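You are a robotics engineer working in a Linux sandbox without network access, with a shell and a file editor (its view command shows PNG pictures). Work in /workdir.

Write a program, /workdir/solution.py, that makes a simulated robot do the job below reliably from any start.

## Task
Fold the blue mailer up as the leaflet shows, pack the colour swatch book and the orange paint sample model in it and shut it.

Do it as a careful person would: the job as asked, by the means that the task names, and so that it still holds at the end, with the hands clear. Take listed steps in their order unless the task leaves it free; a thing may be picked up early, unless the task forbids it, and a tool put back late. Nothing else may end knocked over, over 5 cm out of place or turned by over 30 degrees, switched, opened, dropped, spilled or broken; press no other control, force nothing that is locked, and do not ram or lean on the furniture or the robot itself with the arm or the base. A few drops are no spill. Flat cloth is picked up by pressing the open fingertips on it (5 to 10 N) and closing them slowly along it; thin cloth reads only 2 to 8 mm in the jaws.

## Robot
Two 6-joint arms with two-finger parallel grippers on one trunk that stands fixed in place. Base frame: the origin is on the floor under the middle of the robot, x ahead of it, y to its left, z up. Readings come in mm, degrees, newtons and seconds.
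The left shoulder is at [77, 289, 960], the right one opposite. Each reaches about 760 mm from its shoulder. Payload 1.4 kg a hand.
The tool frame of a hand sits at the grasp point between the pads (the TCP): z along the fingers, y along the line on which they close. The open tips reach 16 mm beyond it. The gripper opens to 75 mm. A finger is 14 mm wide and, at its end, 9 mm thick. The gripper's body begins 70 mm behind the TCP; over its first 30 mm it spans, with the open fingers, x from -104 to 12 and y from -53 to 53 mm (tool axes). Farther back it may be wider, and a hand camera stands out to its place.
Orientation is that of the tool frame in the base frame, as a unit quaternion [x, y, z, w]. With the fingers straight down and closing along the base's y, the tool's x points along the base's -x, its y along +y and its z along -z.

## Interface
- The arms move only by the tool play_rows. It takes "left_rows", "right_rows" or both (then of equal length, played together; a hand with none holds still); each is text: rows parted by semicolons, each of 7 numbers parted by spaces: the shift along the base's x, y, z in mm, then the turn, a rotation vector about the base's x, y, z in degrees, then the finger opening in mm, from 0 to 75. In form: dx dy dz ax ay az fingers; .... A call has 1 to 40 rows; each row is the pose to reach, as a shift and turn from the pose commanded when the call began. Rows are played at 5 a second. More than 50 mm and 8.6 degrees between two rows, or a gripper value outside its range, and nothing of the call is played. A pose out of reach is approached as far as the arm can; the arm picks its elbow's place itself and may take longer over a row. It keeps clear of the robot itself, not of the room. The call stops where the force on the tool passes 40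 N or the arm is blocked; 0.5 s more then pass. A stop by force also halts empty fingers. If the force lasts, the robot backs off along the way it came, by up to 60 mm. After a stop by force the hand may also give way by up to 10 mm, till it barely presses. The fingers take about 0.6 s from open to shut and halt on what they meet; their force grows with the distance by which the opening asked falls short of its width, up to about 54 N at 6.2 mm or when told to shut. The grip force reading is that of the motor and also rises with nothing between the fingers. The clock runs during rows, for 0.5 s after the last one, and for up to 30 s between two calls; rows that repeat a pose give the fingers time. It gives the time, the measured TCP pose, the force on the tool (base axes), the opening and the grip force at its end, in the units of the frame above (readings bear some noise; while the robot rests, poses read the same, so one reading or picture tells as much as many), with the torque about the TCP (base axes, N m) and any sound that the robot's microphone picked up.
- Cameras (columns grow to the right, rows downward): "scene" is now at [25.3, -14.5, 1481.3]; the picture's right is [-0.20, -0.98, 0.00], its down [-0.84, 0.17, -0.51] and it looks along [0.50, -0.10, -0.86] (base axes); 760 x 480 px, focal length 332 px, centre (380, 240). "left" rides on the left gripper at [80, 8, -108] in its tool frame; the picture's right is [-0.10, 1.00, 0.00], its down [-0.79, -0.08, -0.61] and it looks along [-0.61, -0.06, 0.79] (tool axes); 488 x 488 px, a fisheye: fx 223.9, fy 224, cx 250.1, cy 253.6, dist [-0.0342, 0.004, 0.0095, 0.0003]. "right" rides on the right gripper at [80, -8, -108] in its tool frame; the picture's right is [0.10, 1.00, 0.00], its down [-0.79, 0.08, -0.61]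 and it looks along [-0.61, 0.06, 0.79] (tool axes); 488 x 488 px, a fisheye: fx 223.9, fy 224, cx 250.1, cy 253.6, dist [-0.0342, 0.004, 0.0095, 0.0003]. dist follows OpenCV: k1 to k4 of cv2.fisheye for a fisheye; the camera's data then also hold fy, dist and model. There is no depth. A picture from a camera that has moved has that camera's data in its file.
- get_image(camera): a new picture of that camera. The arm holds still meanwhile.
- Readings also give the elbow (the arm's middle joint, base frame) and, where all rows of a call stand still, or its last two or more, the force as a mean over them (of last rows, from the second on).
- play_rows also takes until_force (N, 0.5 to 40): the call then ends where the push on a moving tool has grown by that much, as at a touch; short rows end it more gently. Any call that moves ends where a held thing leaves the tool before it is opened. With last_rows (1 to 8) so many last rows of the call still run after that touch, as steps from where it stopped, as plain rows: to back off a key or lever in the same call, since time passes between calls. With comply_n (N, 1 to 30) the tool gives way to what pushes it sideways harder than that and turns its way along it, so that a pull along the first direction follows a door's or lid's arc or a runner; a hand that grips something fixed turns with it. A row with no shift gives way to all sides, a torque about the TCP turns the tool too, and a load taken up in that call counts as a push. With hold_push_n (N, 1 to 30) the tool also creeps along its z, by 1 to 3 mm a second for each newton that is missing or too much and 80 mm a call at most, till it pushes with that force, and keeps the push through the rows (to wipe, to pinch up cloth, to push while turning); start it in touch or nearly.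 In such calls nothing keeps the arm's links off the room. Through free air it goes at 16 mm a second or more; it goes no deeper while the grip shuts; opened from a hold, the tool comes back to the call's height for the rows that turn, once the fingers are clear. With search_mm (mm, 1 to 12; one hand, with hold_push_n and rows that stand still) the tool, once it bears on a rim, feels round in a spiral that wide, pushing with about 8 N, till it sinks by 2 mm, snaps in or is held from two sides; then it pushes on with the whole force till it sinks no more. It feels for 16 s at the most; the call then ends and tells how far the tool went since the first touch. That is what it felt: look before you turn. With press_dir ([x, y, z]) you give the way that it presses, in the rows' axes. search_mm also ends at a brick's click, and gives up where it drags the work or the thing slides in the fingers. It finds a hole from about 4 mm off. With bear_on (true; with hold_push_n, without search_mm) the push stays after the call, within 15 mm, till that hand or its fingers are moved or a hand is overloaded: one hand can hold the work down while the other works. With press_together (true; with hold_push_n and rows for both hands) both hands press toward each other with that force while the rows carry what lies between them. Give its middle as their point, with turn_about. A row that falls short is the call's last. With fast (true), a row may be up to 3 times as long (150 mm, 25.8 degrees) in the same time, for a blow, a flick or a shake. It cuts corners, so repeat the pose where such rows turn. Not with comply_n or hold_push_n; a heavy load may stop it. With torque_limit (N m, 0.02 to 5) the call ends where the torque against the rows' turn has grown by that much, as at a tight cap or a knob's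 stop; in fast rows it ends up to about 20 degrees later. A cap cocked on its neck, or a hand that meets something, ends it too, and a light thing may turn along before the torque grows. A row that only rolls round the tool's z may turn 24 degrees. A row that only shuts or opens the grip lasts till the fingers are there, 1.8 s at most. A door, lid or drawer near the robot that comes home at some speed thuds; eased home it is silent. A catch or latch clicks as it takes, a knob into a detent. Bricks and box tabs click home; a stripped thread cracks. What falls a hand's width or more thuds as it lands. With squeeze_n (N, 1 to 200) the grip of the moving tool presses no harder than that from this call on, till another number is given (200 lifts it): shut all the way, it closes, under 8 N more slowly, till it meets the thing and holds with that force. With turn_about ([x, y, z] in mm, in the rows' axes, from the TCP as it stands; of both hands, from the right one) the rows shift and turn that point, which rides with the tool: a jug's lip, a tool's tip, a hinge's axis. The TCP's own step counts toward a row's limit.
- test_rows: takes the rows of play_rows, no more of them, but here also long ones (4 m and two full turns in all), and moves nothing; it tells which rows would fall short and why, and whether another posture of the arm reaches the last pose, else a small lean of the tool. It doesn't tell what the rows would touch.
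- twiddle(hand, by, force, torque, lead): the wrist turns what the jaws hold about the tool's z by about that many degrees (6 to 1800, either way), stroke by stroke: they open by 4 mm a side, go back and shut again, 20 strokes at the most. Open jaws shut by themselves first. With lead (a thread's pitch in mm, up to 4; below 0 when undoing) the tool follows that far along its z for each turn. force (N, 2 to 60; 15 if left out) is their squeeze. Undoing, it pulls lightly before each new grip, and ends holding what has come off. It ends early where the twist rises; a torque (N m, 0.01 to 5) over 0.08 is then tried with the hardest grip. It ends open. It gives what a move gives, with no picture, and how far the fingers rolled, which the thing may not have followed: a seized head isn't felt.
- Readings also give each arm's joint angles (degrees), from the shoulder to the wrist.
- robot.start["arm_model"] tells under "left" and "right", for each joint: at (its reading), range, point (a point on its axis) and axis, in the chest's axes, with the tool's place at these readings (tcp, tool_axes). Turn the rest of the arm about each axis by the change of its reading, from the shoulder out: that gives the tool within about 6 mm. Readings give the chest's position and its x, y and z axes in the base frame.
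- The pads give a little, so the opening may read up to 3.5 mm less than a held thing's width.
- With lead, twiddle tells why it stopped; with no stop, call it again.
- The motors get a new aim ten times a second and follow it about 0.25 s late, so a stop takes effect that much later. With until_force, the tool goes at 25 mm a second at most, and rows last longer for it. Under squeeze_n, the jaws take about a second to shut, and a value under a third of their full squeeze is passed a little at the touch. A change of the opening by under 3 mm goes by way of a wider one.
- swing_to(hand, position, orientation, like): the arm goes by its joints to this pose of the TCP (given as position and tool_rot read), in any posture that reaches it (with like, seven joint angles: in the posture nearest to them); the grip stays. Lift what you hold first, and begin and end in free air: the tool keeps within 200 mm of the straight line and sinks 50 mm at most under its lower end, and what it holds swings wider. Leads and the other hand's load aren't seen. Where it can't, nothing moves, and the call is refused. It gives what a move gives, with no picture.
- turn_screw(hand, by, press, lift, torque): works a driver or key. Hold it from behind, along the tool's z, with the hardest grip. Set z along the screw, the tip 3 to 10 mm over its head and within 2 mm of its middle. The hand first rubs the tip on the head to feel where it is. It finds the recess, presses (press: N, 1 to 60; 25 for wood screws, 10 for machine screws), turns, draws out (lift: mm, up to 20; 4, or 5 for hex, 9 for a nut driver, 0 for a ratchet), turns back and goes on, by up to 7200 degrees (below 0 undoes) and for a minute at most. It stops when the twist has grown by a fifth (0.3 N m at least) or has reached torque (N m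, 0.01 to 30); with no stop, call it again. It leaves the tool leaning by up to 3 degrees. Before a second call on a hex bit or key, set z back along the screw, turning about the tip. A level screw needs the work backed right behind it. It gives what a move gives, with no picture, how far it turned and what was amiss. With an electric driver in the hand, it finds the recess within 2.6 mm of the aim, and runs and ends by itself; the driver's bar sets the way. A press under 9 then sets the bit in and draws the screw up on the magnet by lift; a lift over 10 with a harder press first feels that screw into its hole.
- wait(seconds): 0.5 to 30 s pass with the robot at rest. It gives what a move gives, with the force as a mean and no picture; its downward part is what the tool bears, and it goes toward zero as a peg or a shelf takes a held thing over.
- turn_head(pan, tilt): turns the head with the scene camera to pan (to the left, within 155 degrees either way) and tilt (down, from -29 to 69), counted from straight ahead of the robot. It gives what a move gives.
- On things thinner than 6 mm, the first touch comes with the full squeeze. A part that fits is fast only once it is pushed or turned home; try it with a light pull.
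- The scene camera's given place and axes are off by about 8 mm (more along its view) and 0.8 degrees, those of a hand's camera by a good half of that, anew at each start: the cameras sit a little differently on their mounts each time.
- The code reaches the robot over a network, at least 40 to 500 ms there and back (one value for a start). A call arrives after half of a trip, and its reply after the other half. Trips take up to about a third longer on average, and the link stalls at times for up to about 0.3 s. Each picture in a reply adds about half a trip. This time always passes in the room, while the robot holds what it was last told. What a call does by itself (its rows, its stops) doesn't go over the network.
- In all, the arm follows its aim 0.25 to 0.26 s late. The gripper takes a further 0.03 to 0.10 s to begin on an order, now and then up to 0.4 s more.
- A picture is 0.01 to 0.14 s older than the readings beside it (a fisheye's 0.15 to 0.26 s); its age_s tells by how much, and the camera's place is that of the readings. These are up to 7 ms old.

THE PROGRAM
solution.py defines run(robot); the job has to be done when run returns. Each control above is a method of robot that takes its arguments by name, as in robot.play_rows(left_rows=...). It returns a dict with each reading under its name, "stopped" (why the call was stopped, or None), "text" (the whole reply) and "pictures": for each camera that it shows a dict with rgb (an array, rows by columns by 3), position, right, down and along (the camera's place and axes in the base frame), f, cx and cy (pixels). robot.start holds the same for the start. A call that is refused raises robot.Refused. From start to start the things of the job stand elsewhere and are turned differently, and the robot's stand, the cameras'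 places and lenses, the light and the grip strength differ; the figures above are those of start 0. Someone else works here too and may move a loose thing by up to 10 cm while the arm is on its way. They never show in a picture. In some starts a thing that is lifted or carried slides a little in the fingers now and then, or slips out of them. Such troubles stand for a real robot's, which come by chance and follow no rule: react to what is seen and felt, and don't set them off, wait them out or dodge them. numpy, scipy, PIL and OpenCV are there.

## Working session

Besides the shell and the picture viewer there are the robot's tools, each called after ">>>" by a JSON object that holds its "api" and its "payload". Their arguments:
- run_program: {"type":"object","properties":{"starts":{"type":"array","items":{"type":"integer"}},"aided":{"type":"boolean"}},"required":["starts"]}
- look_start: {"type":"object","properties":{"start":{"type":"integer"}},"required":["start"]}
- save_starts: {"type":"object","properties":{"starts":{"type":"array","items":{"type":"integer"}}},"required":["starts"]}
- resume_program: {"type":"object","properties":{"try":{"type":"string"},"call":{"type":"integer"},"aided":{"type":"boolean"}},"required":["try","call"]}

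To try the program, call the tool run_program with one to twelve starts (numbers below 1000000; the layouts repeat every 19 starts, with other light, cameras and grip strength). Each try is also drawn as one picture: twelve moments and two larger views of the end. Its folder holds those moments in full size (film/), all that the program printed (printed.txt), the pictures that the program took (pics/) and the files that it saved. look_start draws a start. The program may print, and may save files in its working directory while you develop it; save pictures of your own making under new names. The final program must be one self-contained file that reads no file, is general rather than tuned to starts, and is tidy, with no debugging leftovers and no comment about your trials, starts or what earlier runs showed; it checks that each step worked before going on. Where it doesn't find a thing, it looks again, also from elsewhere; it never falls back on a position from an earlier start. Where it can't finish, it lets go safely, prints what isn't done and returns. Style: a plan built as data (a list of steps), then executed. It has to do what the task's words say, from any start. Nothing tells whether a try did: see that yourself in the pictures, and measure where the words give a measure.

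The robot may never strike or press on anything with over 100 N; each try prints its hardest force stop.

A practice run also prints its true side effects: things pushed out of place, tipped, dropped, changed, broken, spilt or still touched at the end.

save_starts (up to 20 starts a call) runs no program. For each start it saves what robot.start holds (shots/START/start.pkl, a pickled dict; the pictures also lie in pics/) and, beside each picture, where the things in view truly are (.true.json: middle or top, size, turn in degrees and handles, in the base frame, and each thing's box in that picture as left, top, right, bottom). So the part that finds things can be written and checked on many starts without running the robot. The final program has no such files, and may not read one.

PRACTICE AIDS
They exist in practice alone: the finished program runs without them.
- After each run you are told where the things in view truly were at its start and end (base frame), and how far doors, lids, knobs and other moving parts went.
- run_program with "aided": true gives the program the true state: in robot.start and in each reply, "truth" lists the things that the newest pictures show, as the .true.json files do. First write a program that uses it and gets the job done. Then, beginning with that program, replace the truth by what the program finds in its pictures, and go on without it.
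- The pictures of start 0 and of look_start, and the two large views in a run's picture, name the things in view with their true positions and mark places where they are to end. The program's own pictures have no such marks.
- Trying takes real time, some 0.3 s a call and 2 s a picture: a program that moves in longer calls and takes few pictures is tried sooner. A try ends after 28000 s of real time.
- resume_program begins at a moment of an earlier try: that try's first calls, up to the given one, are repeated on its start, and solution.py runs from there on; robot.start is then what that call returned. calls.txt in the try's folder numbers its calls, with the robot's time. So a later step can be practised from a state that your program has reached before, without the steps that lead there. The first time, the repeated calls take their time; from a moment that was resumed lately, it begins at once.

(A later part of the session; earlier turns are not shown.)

```bash
cd /workdir; wc -l geo.py eye.py act.py ways.py job.py plan.py dev.py; cat job.py
```

```text
   335 geo.py
   416 eye.py
   256 act.py
   378 ways.py
   707 job.py
    69 plan.py
   131 dev.py
  2292 total
from ways import *

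# ---------------------------------------------------------------- the job

SEEN = .55  # a picture agrees with the belief if this share of the edges lies where it should
PICK_GAP = 64


class Job(Rig):
    def __init__(self, robot):
        super().__init__(robot)
        self.hinge = self.radius = self.angle = self.rise = self.site = self.picked_at = None
        self.rests = dict.fromkeys([*PANELS], 0)  # the angles that creases spring back to
        self.shunned = []  # places of the mailer at which the present step has failed

    def note(self, tag, hand=None):
        pass

    # ------------------------------------------------------------ looking

    def expect(self, name, angle, spread):
        self.belief.assume(Belief.CREASE[name], angle, spread)

    def crease(self, name):
        return self.belief.angles[name]

    def doubt_folds(self):
        self.belief.doubt([Belief.CREASE[name] for name in CREASES if self.crease(name) > 10], 12)

    def look(self, camera):
        self.track()
        self.belief.loosen(camera)
        view = self.view(camera)
        belief = self.belief.seen(view)
        if belief.share < SEEN + (.1 if camera in HANDS else .3):
            self.belief.doubt(Belief.PLACE, vec(8, 8, 3))
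            if camera not in HANDS:
                self.doubt_folds()
            belief = max(belief, self.belief.sought(view, 48, 12), key=lambda trial: trial.merit + 10 * (trial is belief))
        if belief.share < SEEN + min(np.linalg.norm((belief.place - self.belief.place)[:2]) / 200, .22):
            raise Trouble(f'the {camera} camera does not find the mailer where it should be')
        self.belief = belief
        self.anchor()
        return view

    def views(self, middle):
        """Pictures of the table round a point, taken from one place after another."""
        for pan in (5, -15, 20):
            self.call('turn_head', pan=pan, tilt=60)
            yield self.view('scene')
        for hand in set(HANDS) - {self.holder}:
            self.travel(hand, overlook(hand, middle, self.belief.frames()), np.eye(4))
            self.belief.loosen(hand)
            view = self.view(hand)
            self.park(hand)
            yield view

    def find_mailer(self, reach=150, turn=60):
        """Searches for the mailer, and for more and more of its creases, until a picture agrees."""
        self.belief.doubt(Belief.PLACE, vec(reach, reach, turn) / 2)
        for view in self.views(self.belief.place):
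            belief = self.belief.sought(view, reach, turn)
            if belief.share > SEEN + .2:
                self.belief = belief
                return view
            reach, turn = 330, 180
            self.doubt_folds()
        raise Trouble('the mailer is not to be found')

    def find_item(self, name, middle):
        """The place of the book or the model: near this middle if it is there, else anywhere on the table."""
        for view in self.views(middle):
            camera = self.belief.camera(view)[0]
            for window in [middle] + [vec(self.site.front + 200, y) for y in (-250, 0, 250)]:
                place, score = match_item(view, camera, name, window, 160)
                if score > .45 and self.site.front < place[0] < self.site.back + 40:
                    return place
        raise Trouble(f'the {name} is not to be found')

    def survey(self):
        """Finds the mailer and the room round it, and learns how each arm's readings are off."""
        self.belief.mean[Belief.PLACE] = 430, 130, 0
        for hand in HANDS:
            self.park(hand)
        view = self.find_mailer(330, 180)
        camera = self.belief.camera(view)[0]
        tray = match_item(view, camera, 'model', vec(450, -100), 300)[0][:2]
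        self.site = find_site(view, camera, self.belief.frames(), tray)
        tray = (self.find_item('model', tray) + self.find_item('book', tray))[:2] / 2
        self.site = find_site(view, camera, self.belief.frames(), tray)
        for hand in (RIGHT, LEFT):
            self.travel(hand, overlook(hand, self.belief.place, self.belief.frames()), np.eye(4))
            self.look(hand)
            self.park(hand)

    def shows(self, creases, spare):
        """Whether these creases are seen to be folded far enough, with this much to spare."""
        if any(self.belief.spread(name) > 4 for name in creases):
            for hand in set(HANDS) - {self.holder}:
                self.park(hand)
        self.look('scene')
        return all(self.crease(name) >= least + spare for name, least in creases.items())

    def back_off(self):
        """Lets go and takes both hands away."""
        for hand in list(self.loads):
            with suppress(Trouble):
                self.put_back(hand)
        holder, self.holder, self.loads = self.holder, None, {}
        if holder:
            self.belief.doubt([Belief.CREASE[name] for name in carried_by(self.hinge.name)[-2:]], 15)
        hands = sorted(HANDS, key=lambda hand: hand == holder)
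        for hand in hands:
            with suppress(Trouble):
                self.regain(hand)
            here, way_out = self.read(hand), self.hinge.depth(self.radius) + 24 if hand == holder else 70
            if here.tip[2] < TABLE + 170 or hand == holder:
                here = here._replace(gap=30 if hand == holder else min(75, here.gap + 14 * (here.gap > 1)))
                with suppress(Trouble):
                    self.play(hand, [here] * 3, squeeze_n=200)
                with suppress(Trouble):
                    self.play(hand, [here._replace(tip=here.tip + 10 * Z - way_out * here.axes[:, 2])])
        for hand in hands * 2:
            with suppress(Trouble):
                self.park(hand)

    def recover(self, creases):
        """Gets clear of the mailer and finds it again, with these creases in doubt."""
        self.back_off()
        self.belief.doubt([Belief.CREASE[name] for name in creases], 25)
        self.find_mailer()

    # ------------------------------------------------------------ choosing where to work

    def released(self, name):
        """The angle that a crease will have once no hand holds it."""
        held = self.holder and name in carried_by(self.hinge.name)[-2:]
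        return min(max(self.crease(name), 0), self.rests[name]) if held else self.crease(name)

    def grips(self):
        """The pinches by which the mailer can be carried as it is now."""
        front, back, lid, flap = map(self.released, ('front', 'back', 'lid', 'flap'))
        grips = [Grip(self.holder, self.hinge, self.angle, self.radius)] if self.holder else []
        for hand in HANDS:
            if min(self.crease(side + ' wing') for side in HANDS) > 50:
                grips += [Grip(hand, hinge, flap, FLAP_GRIP) for hinge in flap_hinges(hand)]
                continue
            if min(self.crease(side + ' outer') for side in HANDS) < 80:
                grips += [Grip(hand, hinge, max(front, SCOOP), WALL_GRIP) for hinge in wall_need(hand, 0).options]
            if back > 38:
                grips += [Grip(hand, hinge, lid, LID_GRIP) for hinge in lid_hinges(hand, back, self.crease(hand + ' wing') < 20)]
        return grips

    def crowding(self, places):
        shunned = [(abs(places - place)[:, :2].max(1) < 40) & (abs(wrap(places - place)[:, 2]) < 16) for place in self.shunned]
        return self.site.crowding(self.belief.angles, places) + 40 * sum(shunned)

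    def room(self, needs):
        return min((need.rooms(self.belief.place[None]).max() for need in needs), default=99)

    def prospect(self, need):
        """How well a need can be met here or at a place nearby."""
        moves = lattice([(-90, 90), (-180, 180), (-60, 60)], 30)
        places = self.belief.place + moves
        return (np.minimum(need.rooms(places).max(0), 14) - abs(moves) @ vec(.02, .02, .05) - .4 * self.crowding(places)).max()

    def settle(self, hold, *needs, any_grip=False):
        """Brings the mailer to where these needs are met, and has it held as asked or not at all."""
        for _ in range(5):
            self.track()
            grips, held = self.grips(), 0 if self.holder else None
            fit = bool(hold) and self.holder == hold.hand and (
                any_grip or self.hinge in hold.options and self.radius < GRIP[self.hinge.name] + 1)
            if fit and not self.shunned and self.room([hold._replace(options=[self.hinge]), *needs]) > 10:
                return
            route, room = plan_move(self.belief.place, grips, held, hold, needs, self.crowding, not fit)
            self.note('station %s %.0f %s' % (route[-1][1], room, [k for k, _ in itertools.groupby(n for n, _ in route)]))
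            if room < -4:
                raise Trouble('there is no place at which the hands reach the work')
            carried = [place for _, place in itertools.takewhile(lambda stop: stop[0] == held, route)]
            if len(carried) > 1:
                self.park(OTHER[self.holder])
                self.carry(carried)
            route = route[len(carried):]
            if route and self.holder:
                self.let_go()
                route = route[1:]
            if not route:
                return
            grip = grips[route[0][0]]
            self.park(OTHER[grip.hand])
            self.pinch(grip.hand, grip.hinge, grip.radius, SCOOP if grip.hinge.name == 'front' else -90)
        raise Trouble('the mailer does not come to its place')

    def slide(self, needs):
        """Pushes the flat blank to where one of these needs is met."""
        def room(places):
            return np.max([need.rooms(places).max(0) for need in needs], 0)

        for number in range(8):
            if room(self.belief.place[None])[0] > (2 if number else -2):
                return
            push = plan_push(self.belief.place, lambda places: np.minimum(room(places), 9) - .3 * self.crowding(places), self.site)
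            if push is None:
                return
            need = max((push.need(hand, self.site) for hand in HANDS), key=lambda need: self.room([need]))
            hand, option = need.hand, need.best(self.belief.place)
            start = push.way(option, -RUN_UP)
            self.note('station push %s %s %s %.0f -> %s' % (push, hand, option, self.room([need]), push.outcome(self.belief.place[None])[0]))
            self.travel(hand, start.but(55 * Z))
            self.look(hand)
            self.go(hand, start.but(22 * Z))
            self.ease(hand, start.but(12 * Z), start.but(4 * Z))
            self.go(hand, start.but(press=4), start.but(press=4), *[push.way(option, push.length + 10, 4)] * 3, steady=True, shift=12)
            self.note('pushed %s' % np.round(push.outcome(self.belief.place[None])[0]), hand)
            end = push.way(option, push.length - 14)
            self.go(hand, end.but(press=3), end.but(55 * Z), steady=True, shift=18)
            self.belief.mean[Belief.PLACE] = push.outcome(self.belief.place[None])[0]
            self.park(hand)
            self.find_mailer()
            self.note('found')

    # ------------------------------------------------------------ holding the mailer by a panel

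    def lift_edge(self, hand, hinge, touch, first):
        """Breaks the crease of a flat panel, so that its edge stays a little off the table."""
        def pose(lean, gap, press=0):
            return straddle(hinge, 8, lean, gap, press)

        start = pose(-2, 75)
        self.travel(hand, start.but(55 * Z))
        self.look(hand)
        self.go(hand, start.but(22 * Z))
        self.ease(hand, start.but(12 * Z))
        for _ in range(3 * touch):
            misses = self.touch_down(hand, start)
            self.note('touch %s' % np.round(misses, 1), hand)
            self.go(hand, start.but(9 * Z), steady=True)
            if np.abs(misses).max() < 4:
                break
        self.ease(hand, start.but(6 * Z), start.but(3 * Z))
        self.go(hand, start.but(press=2), *[pose(first, 75, 20)] * 2, steady=True, shift=10)

        def squeezing(lean, width):
            way = pose(lean, width, 20)
            return way._replace(at=way.tip, pad=0, gap=0)

        self.go(hand, *[squeezing(first, hinge.width + 8)] * 3, steady=True, squeeze_n=12)
        width = self.opening(hand)
        self.note('squeezed %.1f' % self.reading[hand + '_finger_force'], hand)
        if width > hinge.width + (1 if touch else -5):
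            ways = [squeezing(lean, width) for lean in steps(first + 1.5, 40, 5)]
            ways = ways[:5] + [way for way in ways[5:] if reach_room(hand, self.belief.place[None], [way])[0] > 2]
            with suppress(Trouble):
                self.go(hand, *ways, *ways[-1:] * 6, steady=True)
            self.note('lift %.1f' % self.reading[hand + '_finger_force'], hand)
            lean = np.arcsin(self.where(hand).axes[:, 2] @ hinge.out) / RAD
            with suppress(Trouble):
                self.go(hand, pose(lean, 75, 8), pose(.6 * lean, 75, 4), pose(.3 * lean, 75), turn=5, squeeze_n=200)
            self.go(hand, pose(0, 75).but(45 * Z))
            self.expect(hinge.name, 20, 8)
        else:
            self.go(hand, squeezing(0, width).but(press=0), squeezing(0, width).but(20 * Z, press=0), start.but(45 * Z), squeeze_n=200)
        self.belief.doubt(Belief.PLACE, vec(6, 6, 3))

    def scoop(self, hand, hinge):
        """Pinches a panel whose edge is a little off the table."""
        self.travel(hand, hinge.way(hinge.width + 14, 30, SCOOP, 40, pad=-1))
        self.look(hand)
        rest = min(self.crease(hinge.name), SCOOP)
        over = np.clip((hinge.width * sin(rest) - 6 - hinge.corner) / sin(SCOOP) + hinge.corner, 6, 24)

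        def lower_finger(angle, gap=None):
            gap = over * np.tan((SCOOP - angle) * RAD) + CARD if gap is None else gap
            return hinge.way(hinge.width * cos(angle) - over * cos(SCOOP), hinge.width * sin(angle) - over * sin(SCOOP) - 1,
                             SCOOP, gap, pad=-1)

        start = lower_finger(rest, 40)
        self.go(hand, start.but(26 * hinge.out + 12 * Z))
        self.ease(hand, start.but(24 * hinge.out + 4 * Z), start.but(14 * hinge.out + Z), start)
        self.note('scoop %.0f' % over, hand)
        self.go(hand, lower_finger(rest, lower_finger(rest).gap + 8), *map(lower_finger, np.linspace(rest, SCOOP, 5)),
                *[lower_finger(SCOOP, 0)] * 3, steady=True, shift=15)
        self.grasped(hand, hinge, SCOOP, hinge.width - over)

    def pinch(self, hand, hinge, radius, least=-90):
        """Pinches a panel that stands up."""
        depth, gap = hinge.depth(radius), 30 if hinge.name == 'front' else 48
        entry = hinge.at(self.belief.angles).grip(max(self.crease(hinge.name), least), radius, gap + 14).but(back=depth + 26)
        self.travel(hand, entry.but(-40 * Y * (hinge.name != 'front')))  # seen edge-on, a panel does not show its angle
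< truncated lines 300-403 >
...utward + 35 * Z))
        self.look(side)
        self.bend(45, rise=100)
        self.go(side, pose(0).but(50 * outward + 12 * Z), pose(0).but(8 * Z))
        self.ease(side, pose(0))
        self.let_go(WALL_LOW)
        self.travel(hand, presser(hinge).but(65 * Z))
        self.go(hand, presser(hinge).but(20 * Z))
        self.go(hand, presser(hinge, 4), presser(hinge, HOLD), presser(hinge, HOLD), shift=12)
        self.note('press', hand)
        with suppress(Trouble):
            for angle in steps(10, BACK_RAISE, 12):
                self.ease(side, pose(angle))
        self.wait(5)
        self.note('back held', side)
        self.go(side, *map(pose, steps(angle - 8, 35, 10)), pose(35).but(70 * outward))
        self.go(hand, presser(hinge, 3), presser(hinge).but(65 * Z))
        self.expect('back', 50, 8)
        self.belief.doubt(Belief.PLACE, vec(5, 5, 3))
        self.look(side)

    def set_back(self, hand=RIGHT):
        """Bends the back wall far over, so that it stays up."""
        self.settle(lid_need(hand, (60, 0), (80, 0)))
        self.swing_lid(80)
        self.settle(lid_need(hand, (80, 0), (115, 0), (BACK_FOLD, -5)))
        self.swing_lid(BACK_FOLD, -5, 4)
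        self.wait(9)
        self.note('back over', hand)
        self.swing_lid(80)

    def hold_side(self, side):
        self.settle(*side_needs(side, self.crease(OTHER[side] + ' outer') > 80))

    def lean_out(self, side, angle, press=0, rise=0):
        """Leans the front wall out, unless the other side already holds it upright."""
        if self.hinge.name == 'lid':
            self.swing_lid(88, 0, .6 * press, rise)
        else:
            self.bend(angle, press, rise)

    def fold_ear(self, side, end):
        def pose(angle, out=0, up=0):
            return behind_ear(end, self.crease(end), angle).but(vec(-out, 0, up)).on(side)

        if end == 'back':
            self.settle(*back_ear_needs(side))
            self.swing_lid(87, LID_BACK * (self.crease(OTHER[side] + ' outer') < 80), 6)
        else:
            self.hold_side(side)
            self.lean_out(side, 88, LID_HOLD)
        self.travel(side, pose(-15, 45, 20))
        self.look(side)
        start = min(self.crease(f'{side} {end} ear') - 15, max(self.crease(f'{side} {end} ear') - 25, -15))
        self.go(side, pose(start, 25), pose(start))
        self.ease(side, *map(pose, steps(start + 5, EAR_FOLD, 16)))
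        self.wait(7)
        self.note('ear held', side)
        self.ease(side, pose(EAR_FOLD - 25), pose(EAR_FOLD - 55), keep=.5)
        self.go(side, *map(pose, steps(EAR_FOLD - 55, 45, 15)), pose(45, 25, 10), pose(45, 50, 30))
        self.expect(f'{side} {end} ear', 80, 10)
        if end == 'back':
            self.swing_lid(86 if self.crease(OTHER[side] + ' outer') > 80 else 74, 5)
        self.look(side)

    def raise_side(self, side):
        def beside(x, z):
            return at_side(x, z, 48, forward=0).on(side)

        self.hold_side(side)
        self.travel(side, beside(-240, 35))
        self.look(side)
        self.lean_out(side, 70, rise=70)
        self.go(side, beside(-235, 18), beside(-188, 18))
        self.lean_out(side, 76, press=LID_HOLD)
        self.ease(side, *[under_side(a).on(side) for a in steps(15, 65, 11)])
        self.lean_out(side, 90, HOLD)
        self.ease(side, *[under_side(a).on(side) for a in steps(65, 92, 13)])
        self.wait(3)
        self.note('side up', side)
        self.go(side, *[under_side(a).on(side) for a in steps(90, 28, 12)], under_side(28).but(-30 * X).on(side))
        for name, angle, spread in (('outer', 48, 8), ('top', 3, 4), ('inner', 2, 3)):
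            self.expect(f'{side} {name}', angle, spread)
        self.look(side)

    def roll_side(self, side):
        def stroke(z, gap=0, press=0):
            return at_side(-85, z, 0, gap).but(press=press).on(side)

        self.settle(*roll_needs(side))
        self.swing_lid(89, -2, 5)
        start = min(self.crease(side + ' outer') - 20, 40)
        self.travel(side, under_side(start).but(-30 * X).on(side))
        self.look(side)
        self.note('upright', side)
        self.go(side, under_side(start).on(side))
        self.ease(side, *[under_side(a).on(side) for a in steps(start + 5, 90, 13)])
        self.ease(side, *[rolling(a).on(side) for a in steps(0, 90, 16)])
        self.swing_lid(UPRIGHT, -3, 5)
        for name, angle, spread in (('outer', 88, 8), ('top', 85, 8), ('inner', 12, 6)):
            self.expect(f'{side} {name}', angle, spread)
        self.look(side)
        self.note('roll 90', side)
        if self.crease(side + ' outer') < 68:
            raise Trouble(f'the {side} wall has slipped off the finger')
        self.ease(side, *[rolling(a).on(side) for a in steps(90, 160, 13)])
        self.note('roll 160', side)
        self.heard = ''
        self.go(side, rolling(169).but(press=5).on(side), rolling(178).but(press=8).on(side), *[stroke(21, 0, 10)] * 3, steady=True, shift=8)
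        self.note('closed', side)
        for squeeze in (8, 12, 18):
            if 'click' not in self.heard:
                self.go(side, stroke(19, 15), stroke(19, 15), stroke(32, 15), stroke(32, 15))
                self.go(side, *[stroke(32)] * 4, stroke(28, 0, 10), *[stroke(24, 0, 20)] * 2, squeeze_n=squeeze, shift=10)
                self.note('stroke', side)
                self.go(side, *[stroke(24, 0, 20)] * 3, squeeze_n=200)
        self.go(side, stroke(19), stroke(19, 30), stroke(19, 30), stroke(19, 30), stroke(90, 30))
        for name, angle in (('outer', 90), ('top', 87), ('inner', 93)):
            self.expect(f'{side} {name}', angle, 3 if 'click' in self.heard else 16)
        self.look(side)

    def pick(self, hand, option, name, place):
        """Takes the book or the model from where it lies, the fingertips next to its foot and clear of the tray's rim."""
        def pose(up, gap=0, aside=5):
            across = spin(Z * place[2]) @ Y
            at = vec(*place[:2], TRAY_FLOOR + up) + across * np.copysign(1, across[:2] @ (self.site.tray - place[:2])) * aside
            return item_grip(option, at, place[2], gap)

        (length, width, height), best = ITEMS[name], .3
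        for aside in (5, 55, -45):  # a glint on the thing moves with the camera
            self.travel(hand, pose(75, PICK_GAP, aside), np.eye(4))
            self.belief.loosen(hand)
            view = self.view(hand)
            found, score = match_item(view, self.belief.camera(view)[0], name, place, 130)
            move = vec(*(found - place)[:2], wrap(2 * (found - place)[2]) / 2)
            self.note('item %.2f %s' % (score, np.round(move)))
            if score > best:
                place, best = place + move, min(score, .55)
                if score > .6 and abs(move).max() < 22:
                    break
        if best == .3:
            raise Trouble(f'the {hand} camera does not find the {name}')
        self.picked_at = pose(2)
        self.go(hand, *[self.local(pose(up, PICK_GAP)) for up in (70, 37)])
        self.ease(hand, *[self.local(pose(up, PICK_GAP)) for up in (29, 22, 8)])
        self.go(hand, *[self.local(pose(0, PICK_GAP)).but(press=2)] * 2, steady=True, shift=8)
        self.note('down', hand)
        self.go(hand, *[self.local(pose(1))] * 6, steady=True, squeeze_n=30)
        if abs(self.opening(hand) - width) > 8:
            raise Trouble(f'the {name} is not in the {hand} hand')
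        thing = lattice([(-length / 2, length / 2), (-width / 2, width / 2), (-2, height)], 15)
        self.loads[hand] = thing @ spin(Z * place[2]).T @ self.true_frame(hand)[:3, :3]
        self.go(hand, *[self.local(pose(up)) for up in (45, 95)], shift=20)
        self.note('picked', hand)

    def put_back(self, hand):
        """Sets a carried thing down where it was taken from."""
        self.check_grips()
        self.travel(hand, self.picked_at.but(90 * Z), np.eye(4))
        self.go(hand, self.local(self.picked_at.but(30 * Z)))
        self.ease(hand, *[self.local(self.picked_at.but(up * Z)) for up in (20, 0)])
        del self.loads[hand]
        self.go(hand, *[self.local(self.picked_at.but(up * Z, gap=PICK_GAP - 8)) for up in (0, 0, 0, 70)], steady=True, squeeze_n=200)

    def pack(self, name):
        """Lays the book in the middle of the mailer, or the model on the book."""
        def pose(shift, gap=0):
            return item_grip(setting, rest + shift, 0, gap)

        for hand in set(HANDS) - {self.holder}:
            self.park(hand)
        place, gap = self.find_item(name, self.site.tray), ITEMS[name][1] + 9
        rest = vec(0, -4, CARD / 2 + 1 + (ITEMS['book'][2] if name == 'model' else 0))
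        need = max((pack_need(hand, vec(*place[:2], TRAY_FLOOR + 8), place[2], rest) for hand in HANDS), key=self.prospect)
        self.settle(None, need)
        hand, (taking, setting) = need.hand, need.best(self.belief.place)
        self.note('station %s %s %s' % (hand, taking, setting))
        self.park(OTHER[hand])
        self.look('scene')
        self.pick(hand, taking, name, place)
        self.travel(hand, pose(vec(0, -35, 88)))
        self.look(hand)
        self.go(hand, pose(vec(0, -8, 81)))
        self.ease(hand, pose(vec(0, -3, 73)), pose(30 * Z), pose(2 * Z))
        self.note('SET', hand)
        del self.loads[hand]
        self.go(hand, *[pose(up * Z, gap) for up in (2, 2, 2, 73)], pose(vec(0, -35, 98), gap), steady=True, squeeze_n=200)
        self.park(hand)

    def holds(self, name):
        """Whether the book or the model is seen to lie in the mailer."""
        self.look('scene')
        return any(share_in_mailer(view, self.belief.camera(view)[0], self.belief.pose, name) > .3
                   for view in self.views(self.belief.place))

    def fold_wing(self, side):
        def pose(angle, out=0):
            return behind_wing(self.belief.angles, angle).but(-out * X).on(side)

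        self.settle(*wing_needs(side, self.belief.angles))
        self.swing_lid(88, 0, 6)
        self.travel(side, pose(-20, 45))
        self.look(side)
        start = max(self.crease(f'{side} wing') - 30, -20)
        self.go(side, pose(start, 25), pose(start))
        self.ease(side, *map(pose, steps(start + 5, WING_FOLD, 16)))
        self.wait(7)
        self.note('wing held', side)
        self.ease(side, pose(WING_FOLD - 25), pose(WING_FOLD - 55), keep=.5)
        self.go(side, *map(pose, steps(WING_FOLD - 55, 55, 15)), pose(55, 60))
        self.expect(f'{side} wing', 92, 10)
        self.look(side)

    def fold_flap(self):
        """Breaks the flap's crease; the hand that has the best reach for it also tucks it in."""
        def needs(hand):
            return flap_need(hand), tuck_need(hand), backstop_need(OTHER[hand], self.site)

        hand = max(HANDS, key=lambda hand: min(map(self.prospect, needs(hand))))
        self.settle(*needs(hand))
        self.park(OTHER[hand])
        self.bend(FLAP_RAISE, 5)
        self.wait(4)
        self.note('flap held', hand)
        self.let_go()
        self.look(hand)

    def pinch_ridge(self, hand, option):
        """Folds the flap toward the lid, between the fingertips."""
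        def pose(flap, spare):
            return astride(option, self.crease('back'), self.crease('lid'), flap, spare).on(hand)

        self.travel(hand, pose(self.crease('flap') - 10, 25).but(35 * Z))
        self.look(hand)
        self.go(hand, pose(self.crease('flap') - 12, 25).but(12 * Z))
        for angle in steps(self.crease('flap') - 12, FLAP_FOLD, 14):
            self.ease(hand, pose(angle, np.interp(angle, [70, 112], [20, 0])))
            self.note('  fold %.0f' % angle, hand)
        self.expect('flap', FLAP_FOLD - 5, 5.5)
        self.belief.doubt(Belief.CREASE['lid'], 4)
        self.look(hand)
        self.note('looked', hand)

    def lower_lid(self, hand, option, goal):
        for angle in steps(self.crease('lid'), goal, 9):
            self.ease(hand, astride(option, 90, angle, FLAP_FOLD).on(hand))
            self.note('  arc %.0f' % angle, hand)
        self.expect('lid', goal - 4, 5.5)
        self.expect('flap', FLAP_FOLD + 5, 5.5)
        self.belief.doubt(Belief.PLACE, vec(5, 5, 2))

    def break_lid(self, hand, option):
        """Breaks the lid's crease, while the other hand keeps the mailer from sliding."""
        other = OTHER[hand]
        stand = backstop(backstop_need(other, self.site).best(self.belief.place)).on(other)
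        self.park(hand)
        self.travel(other, stand.but(BACKSTOP_OFF))
        self.look(other)
        self.go(other, stand.but(vec(0, -20, 22)))
        self.ease(other, stand.but(vec(0, -12, 10)), stand.but(vec(0, -5, 5)), stand.but(vec(0, 1, 4)))
        self.go(other, *[stand.but(Y, press=8)] * 2, steady=True)
        self.note('backstop', other)
        self.belief.doubt(Belief.PLACE, vec(3, 3, 1))
        self.pinch_ridge(hand, option)
        self.lower_lid(hand, option, 36)
        self.wait(2)
        self.note('backstop', other)
        self.go(other, stand.but(3 * Z), stand.but(vec(0, -35, 8)), stand.but(BACKSTOP_OFF))
        self.park(other)
        self.look(hand)
        self.note('looked', hand)

    def tuck(self, hand, option):
        """Lowers the lid by its pinched ridge, so that the flap passes inside the front wall."""
        if self.crease('lid') < 25:
            self.break_lid(hand, option)
        else:
            self.park(OTHER[hand])
            self.pinch_ridge(hand, option)
        for extra in (2, 8, 14):
            self.lower_lid(hand, option, LID_TUCKED + extra)
            self.look(hand)
            self.note('looked', hand)
            if self.crease('lid') > LID_TUCKED - 6:
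                break
        self.go(hand, shutting(option, LID_TUCKED + 6, 0, self.aims[hand].gap).on(hand), steady=True, shift=8, turn=4)
        self.note('  turned', hand)
        self.go(hand, shutting(option, LID_TUCKED + 8).on(hand), steady=True, shift=6)
        self.note('  opened', hand)

    def shut(self):
        """Tucks the flap in, unless it is in, and presses the lid down."""
        def pose(angle, press=0):
            return shutting(option, angle, press).on(hand)

        hand = max(HANDS, key=lambda hand: self.room([tuck_need(hand)]))
        option = tuck_need(hand).best(self.belief.place)
        if self.crease('lid') < LID_TUCKED - 4:
            self.tuck(hand, option)
        else:
            self.travel(hand, pose(self.crease('lid') - 10).but(25 * Z))
            self.look(hand)
            self.go(hand, pose(self.crease('lid') - 10))
        for angle in steps(LID_TUCKED + 8, 90, 9):
            self.ease(hand, pose(angle))
            self.note('  down %.0f' % angle, hand)
        self.go(hand, *[pose(91, 8)] * 2)
        self.wait(20)
        self.note('shut', hand)
        self.go(hand, pose(91), pose(80), pose(55), pose(55).but(40 * Z), shift=14)
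        self.expect('lid', 80, 15)
        self.expect('flap', 80, 10)
        self.park(hand)
        self.wait(10)
```

```bash
cd /workdir; cat plan.py dev.py; cat tb lg
```

```text
from job import *

# ---------------------------------------------------------------- the plan


class Step(NamedTuple):
    name: str
    action: object
    arguments: tuple = ()
    creases: dict = {}  # the least angles at which the step has to leave them
    spare: float = 0    # it is done over once if they stand less than this beyond those
    packs: str = ''

    def worked(self, job, first):
        return job.holds(self.packs) if self.packs else job.shows(self.creases, self.spare * first)


def side_steps(side):
    return [Step(f'{side} back ear', Job.fold_ear, (side, 'back'), {f'{side} back ear': 58}, 14),
            Step(f'{side} front ear', Job.fold_ear, (side, 'front'), {f'{side} front ear': 58}, 14),
            Step(f'{side} outer wall', Job.raise_side, (side,), {f'{side} outer': 27}),
            Step(f'{side} inner wall', Job.roll_side, (side,), {f'{side} outer': 78, f'{side} inner': 75})]


PLAN = [Step('survey', Job.survey),
        Step('front wall', Job.fold_front, (), {'front': 55}, 8),
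        Step('back wall', Job.fold_back, (), {'back': 38}),
        Step('back wall upright', Job.set_back, (), {'back': 62}, 8),
        *side_steps(LEFT),
        *side_steps(RIGHT),
        Step('swatch book', Job.pack, ('book',), packs='book'),
        Step('paint sample', Job.pack, ('model',), packs='model'),
        Step('right wing', Job.fold_wing, (RIGHT,), {'right wing': 64}, 10),
        Step('left wing', Job.fold_wing, (LEFT,), {'left wing': 64}, 10),
        Step('flap', Job.fold_flap, (), {'flap': 34}),
        Step('lid', Job.shut, (), {'lid': 81})]
ATTEMPTS = 5


def carry_out(job, step):
    """Does a step until it is seen to have worked; after trouble it lets go and finds the mailer anew."""
    troubled, job.shunned = False, []
    for attempt in range(ATTEMPTS):
        try:
            if troubled and job.site:
                job.recover(step.creases)
                if (step.creases or step.packs) and step.worked(job, True):
                    return True
            if attempt > 1:
                job.shunned.append(job.belief.place)
            troubled = False
            step.action(job, *step.arguments)
            if step.worked(job, attempt == 0):
                return True
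        except Trouble as trouble:
            print(f'{step.name}: {trouble}')
            troubled = True
    return False


def run(robot):
    job = Job(robot)
    for number, step in enumerate(PLAN):
        if not carry_out(job, step):
            print('Not done:', ', '.join(left.name for left in PLAN[number:]))
            break
    else:
        print('The mailer is folded, packed and shut.')
    job.back_off()
"""development hooks: truth, logging, dry runs"""
import glob, copy, os, re, sys, pickle, contextlib, traceback, json
from job import *
np.set_printoptions(precision=1, suppress=True, linewidth=200)
TRUE = {'front': 'front wall', 'back': 'back wall', 'lid': 'lid', 'flap': 'tuck flap'}
SHORT = {'front': 'F', 'back': 'B', 'lid': 'lid', 'flap': 'fl'}
for s in HANDS:
    for a, b, c in (('front ear', 'front ear', 'fe'), ('back ear', 'back ear', 'be'), ('outer', 'outer wall', 'o'), ('top', 'wall top', 't'), ('inner', 'inner wall', 'i'), ('wing', 'lid wing', 'w')):
        TRUE[f'{s} {a}'] = f'{s} {b}'; SHORT[f'{s} {a}'] = s[0] + c
LAY={0:((473,72,-33),(483,-290),(714,-79),238),1:((414,288,150),(344,-154),(650,-18),212),2:((333,200,-67),(428,-204),(657,-66),209),3:((411,312,-73),(467,-37),(689,52),234),4:((452,178,-66),(565,-257),(734,-140),292),5:((428,197,-106),(488,-260),(702,-92),234),6:((481,114,-77),(439,-228),(740,8),330),7:((377,293,-120),(530,-124),(724,-44),228),8:((421,258,-178),(321,-143),(689,-2),202),9:((462,254,-53),(515,-42),(730,40),234),10:((439,159,-115),(492,-192),(702,-120),244),11:((512,85,43),(438,-191),(756,-76),273),12:((490,245,-73),(508,-141),(766,65),340),13:((310,294,-123),(444,-134),(666,17),190),14:((427,276,-70),(468,-93),(724,100),292),15:((366,271,-47),(305,0),(586,8),177),16:((379,108,-80),(571,-200),(695,-162),292),17:((429,126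,138),(391,-288),(650,-120),190),18:((461,132,-63),(504,-222),(740,-56),324)}
def ints(v): return ' '.join('%.0f' % x for x in v)
import act
_wr=act.within_reach; NUDGED={}
def wr(hand,aim):
    out=_wr(hand,aim); d=np.linalg.norm(rotvec(out.axes@aim.axes.T))+np.linalg.norm(out.tip-aim.tip)
    if d>3:
        w=[t.name+':%d'%t.lineno for t in traceback.extract_stack() if t.filename.endswith('job.py')][-2:]; k=' '.join(w); NUDGED[k]=max(NUDGED.get(k,0),round(d))
    return out
act.within_reach=wr
import job as job_, plan
NAMES = {'book': 'colour swatch book', 'model': 'orange paint sample model'}
class Hooks:
    def __init__(s, robot):
        s.dry = getattr(robot, 'dry', False) is True; s.truth = {}; s.log = []; s.n = 0; s.looks = []
        s.heed(robot.start); s.marks = {}; s.resumed = None
        if not s.dry and robot.start['t'] > 5:
            best = []
            for f in sorted(glob.glob(f'/workdir/runs/*_start{start_number()}/marks2.pkl')):
                best += [(abs(m['reading']['t'] - robot.start['t']) + sum(abs(np.array(m['reading'][h + '_position']) - robot.start[h + '_position']).sum() for h in HANDS), f, m) for m in pickle.load(open(f, 'rb')).values()]
            e, f, m = min(best, key=lambda b: b[0]); print('resumed', f, m['step'], m['n'], 'off', round(e, 1))
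            s.__dict__.update({k: v for k, v in m.items() if k != 'truth'}); s.robot, s.reading, s.resumed = robot, robot.start, m['step']
            s.truth = {**m['truth'], **s.truth}; return
        super().__init__(robot)
        if s.dry:
            s.tell(); _, tr, lf, ed = LAY[start_number() % 19]; s.site = Site(ed, lf[0] - 8, vec(*tr))
            job_.match_item = lambda v, c, name, *a: (s.find_item(name), 1); job_.find_site = lambda *a: s.site
    def tight(s, score):
        if score < -3: NUDGED['tight ' + [t.name+':%d'%t.lineno for t in traceback.extract_stack() if t.filename.endswith('job.py')][-1]] = round(score)
    def command(s, hand, way, pose=None): return super().command(hand, way._replace(press=0) if s.dry else way, pose)
    def heed(s, r):
        for t in r.get('truth') or []: s.truth[t['name'].replace('blue mailer ', '')] = t
    def call(s, control, **k):
        r = super().call(control, **k); s.n += 1; s.heed(r)
        s.log.append((control, k, {a: b for a, b in r.items() if a != 'pictures'}))
        if control == 'get_image' and not s.dry: s.last_pic = r['pictures'][k['camera']]
        for l in r.get('text', '').split('\n'):
            if re.search('click|sound|heard|thud|crack|microph', l): print(s.n, 'SOUND', l[:100])
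        if r.get('stopped') and 'left the tool' not in r['stopped']: print(s.n, 'STOP', r['stopped'][:75])
        return r
    def true_state(s):
        m = s.truth['blue mailer']; return vec(*m['centre'][:2], m['yaw']), {k: s.truth[v]['now'] for k, v in TRUE.items() if v in s.truth}
    def tell(s):
        p, a = s.true_state(); b = s.belief; b.assume(Belief.PLACE, p, vec(.4, .4, .35)); b.assume(Belief.HEIGHT, 741.25, .1)
        for k, v in a.items(): b.assume(Belief.CREASE[k], v, .6)
    def view(s, camera):
        if s.dry: s.n += 1; s.robot.r['t'] += 2; return type('V', (), dict(name='scene', given=np.eye(4)))
        v = super().view(camera); b = s.belief
        s.looks.append(dict(n=s.n, cam=camera, pic=s.last_pic, mean=b.mean.copy(), cov=b.cov.copy(), mount=dict(b.mount), nominal=b.nominal, truth=dict(s.truth), reading={k: x for k, x in s.reading.items() if k not in ('pictures', 'truth', 'text')}))
        return v
    def posted(s, camera, old):
        b = s.belief; s.looks[-1].update(post=b.mean.copy(), share=b.share); jump = s.where(camera).at - old if camera in HANDS else vec(0)
        off = {k: (b.angles[k], v) for k, v in s.true_state()[1].items() if abs(b.angles[k] - v) > 9 and b.spread(k) < 4 and not ('ear' in k and s.crease(k.split()[0] + ' outer') > 80)} if 'blue mailer' in s.truth else {}
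        if b.share < .66 or abs(jump).max() > 10 or off: print(s.n, 'look', camera, '%.2f' % b.share, f'[{ints(jump)}]', *[f'{SHORT[k]}~{x:.0f}/{v:.0f}' for k, (x, v) in off.items()])
    def look(s, camera):
        s.track()
        if s.dry: return s.view(camera)
        old = s.where(camera).at if camera in HANDS else 0; v = super().look(camera); s.posted(camera, old); return v
    def find_mailer(s, *a):
        if s.dry: s.tell() if a else 0; return s.view('scene')
        v = super().find_mailer(*a); s.posted('scene', 0); return v
    def find_item(s, name, *a):
        if s.dry: t = s.truth[NAMES[name]]; return vec(*t['centre'][:2], t['yaw'])
        p = super().find_item(name, *a); t = s.truth.get(NAMES[name])
        if t and abs(p[:2] - t['centre'][:2]).max() > 20: print(s.n, 'item off', name, ints(p[:2] - t['centre'][:2]))
        return p
    def shows(s, *a): return s.dry or super().shows(*a)
    def holds(s, *a): return s.dry or super().holds(*a)
    def recover(s, creases):
        s.note('BEFORE'); s.view('scene'); super().recover(creases); s.note('AFTER')
    said = {}
    def note(s, tag, hand=None):
        if s.dry: return print(' ', re.sub(r'np.int32\((\d+)\)', r'\1', tag)) if tag.startswith('station') and os.environ.get('V') else None
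        if tag.startswith('station'): return
        out = f'{s.n} {tag}'; p, a = s.true_state() if 'blue mailer' in s.truth else (s.belief.place, s.belief.angles)
        if hand:
            f = s.belief.pose[:3, :3].T @ s.reading.get(hand + '_mean force', s.reading[hand + '_force'])
            out += f' {hand[0]}[{ints(s.where(hand).at)}] F[{ints(f)}] op{s.opening(hand):.0f}'
        if 'blue mailer' in s.truth:
            d = s.belief.pose[:2, :2].T @ (p[:2] - s.belief.place[:2]); m = s.truth['blue mailer']
            out += f' err[{ints(d)} y{wrap(p[2] - s.belief.place[2]):.0f}]' + (f' z{m["centre"][2] - 741:.0f} t{m["tilt"]}' if m['tilt'] or m['centre'][2] > 743 else '')
        ch = {k: v for k, v in a.items() if abs(v - s.said.get(k, 0)) > 2.5 or tag.isupper() and abs(v) > 2.5}; s.said = {**s.said, **ch}
        out += ' | ' + ' '.join(f'{SHORT[k]}={v:.0f}' for k, v in ch.items())
        if tag in ('END', 'SET', '== swatch book', '== paint sample') and s.truth:
            for n in NAMES.values():
                t = s.truth[n]; out += f' {n[:3]}[{ints(out_of(place_frame(p), vec(*t["centre"])))} y{wrap(t["yaw"] - p[2]):.0f} t{t.get("tilt")}]'
        if tag in ('== survey', 'found', 'AFTER'): out += f' at {ints(p)} site {ints([s.site.front, s.site.back, *s.site.tray])}'
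        print(out)
    def mark(s, step):
        if s.dry: return
        s.wait(.5); m = copy.deepcopy({k: v for k, v in s.__dict__.items() if k not in ('robot', 'log', 'looks', 'marks', 'last_pic', 'resumed', 'reading')})
        s.marks[s.n] = dict(m, step=step, reading={k: v for k, v in s.reading.items() if k not in ('pictures', 'truth', 'text')})
    def save(s):
        pickle.dump(s.marks, open('marks2.pkl', 'wb')); print('marks', ' '.join(f'{m["step"]}:{n}' for n, m in s.marks.items()).replace('left ', 'l').replace('right ', 'r'))
        pickle.dump(s.log, open('log.pkl', 'wb')); pickle.dump(s.looks, open('looks.pkl', 'wb'))
def start_number(): return int(os.environ.get('ST') or re.findall(r'start(\d+)', os.getcwd())[-1])
def whole(j, last=None):
    names = [p.name for p in plan.PLAN]
    for step in plan.PLAN[names.index(j.resumed or 'survey'):names.index(last or 'lid') + 1]:
        j.mark(step.name)
        def action(job, *a):
            try: step.action(job, *a)
            except Trouble as e:
                print('TROUBLE', [f'{t.name}:{t.lineno}' for t in traceback.extract_tb(e.__traceback__)[1:4]])
                if job.dry: raise RuntimeError(e)
                raise
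            job.note('-- ' + step.name)
        ok = plan.carry_out(j, step._replace(action=action)); j.note('== ' + step.name)
        if not ok: print('GAVE UP', step.name); break
    j.mark('end'); j.back_off(); j.wait(30); j.view('scene'); j.note('END')
def main(robot, last=None, cls=Job):
    j = type('Dev', (Hooks, cls), {})(robot); NUDGED.clear()
    if j.dry: whole(j, last); return print('  nudged', NUDGED) if NUDGED else None
    with open('log.txt', 'w', buffering=1) as o, contextlib.redirect_stdout(o):
        try: whole(j, last)
        except BaseException as e:
            print('FAILED', repr(e)[:200], [f'{t.name}:{t.lineno}' for t in traceback.extract_tb(e.__traceback__)[1:]])
            try: j.note('END'); j.view('scene')
            except BaseException: pass
        finally:
            print('t', j.reading['t'], NUDGED); j.save()
            if not os.environ.get('SEE'): robot.turn_head(pan=150, tilt=-25)
#!/bin/bash
# tb RUN : troubles of a run
for r in /workdir/runs/$1_start${2:-*}; do echo "# $(basename $r | sed 's/.*start//'): $(grep -E '^[a-z ]+: |GAVE|FAILED|STOP' $r/log.txt | cut -c1-100 | sed 's/ camera does not find the mailer where it should be/ LOST/; s/the //g' | uniq -c | sed 's/^ *//; s/^1 //' | tr '\n' ';')"; done
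#!/bin/bash
# lg RUN [starts] [from-pattern] : logs of a run
R=$1; S=${2:-*}; P=${3:-.}
for s in ${S//,/ }; do for r in /workdir/runs/${R}_start$s; do echo "# $(basename $r)"; cut -c1-170 $r/log.txt | sed 's/  */ /g; s/ err\[-\?[01] -\?[01] y-\?[01]\]//; s/-0\b/0/g' | awk -v p="$P" 'f||$0~p{f=1;print}' ; done; done; date +%H:%M
```

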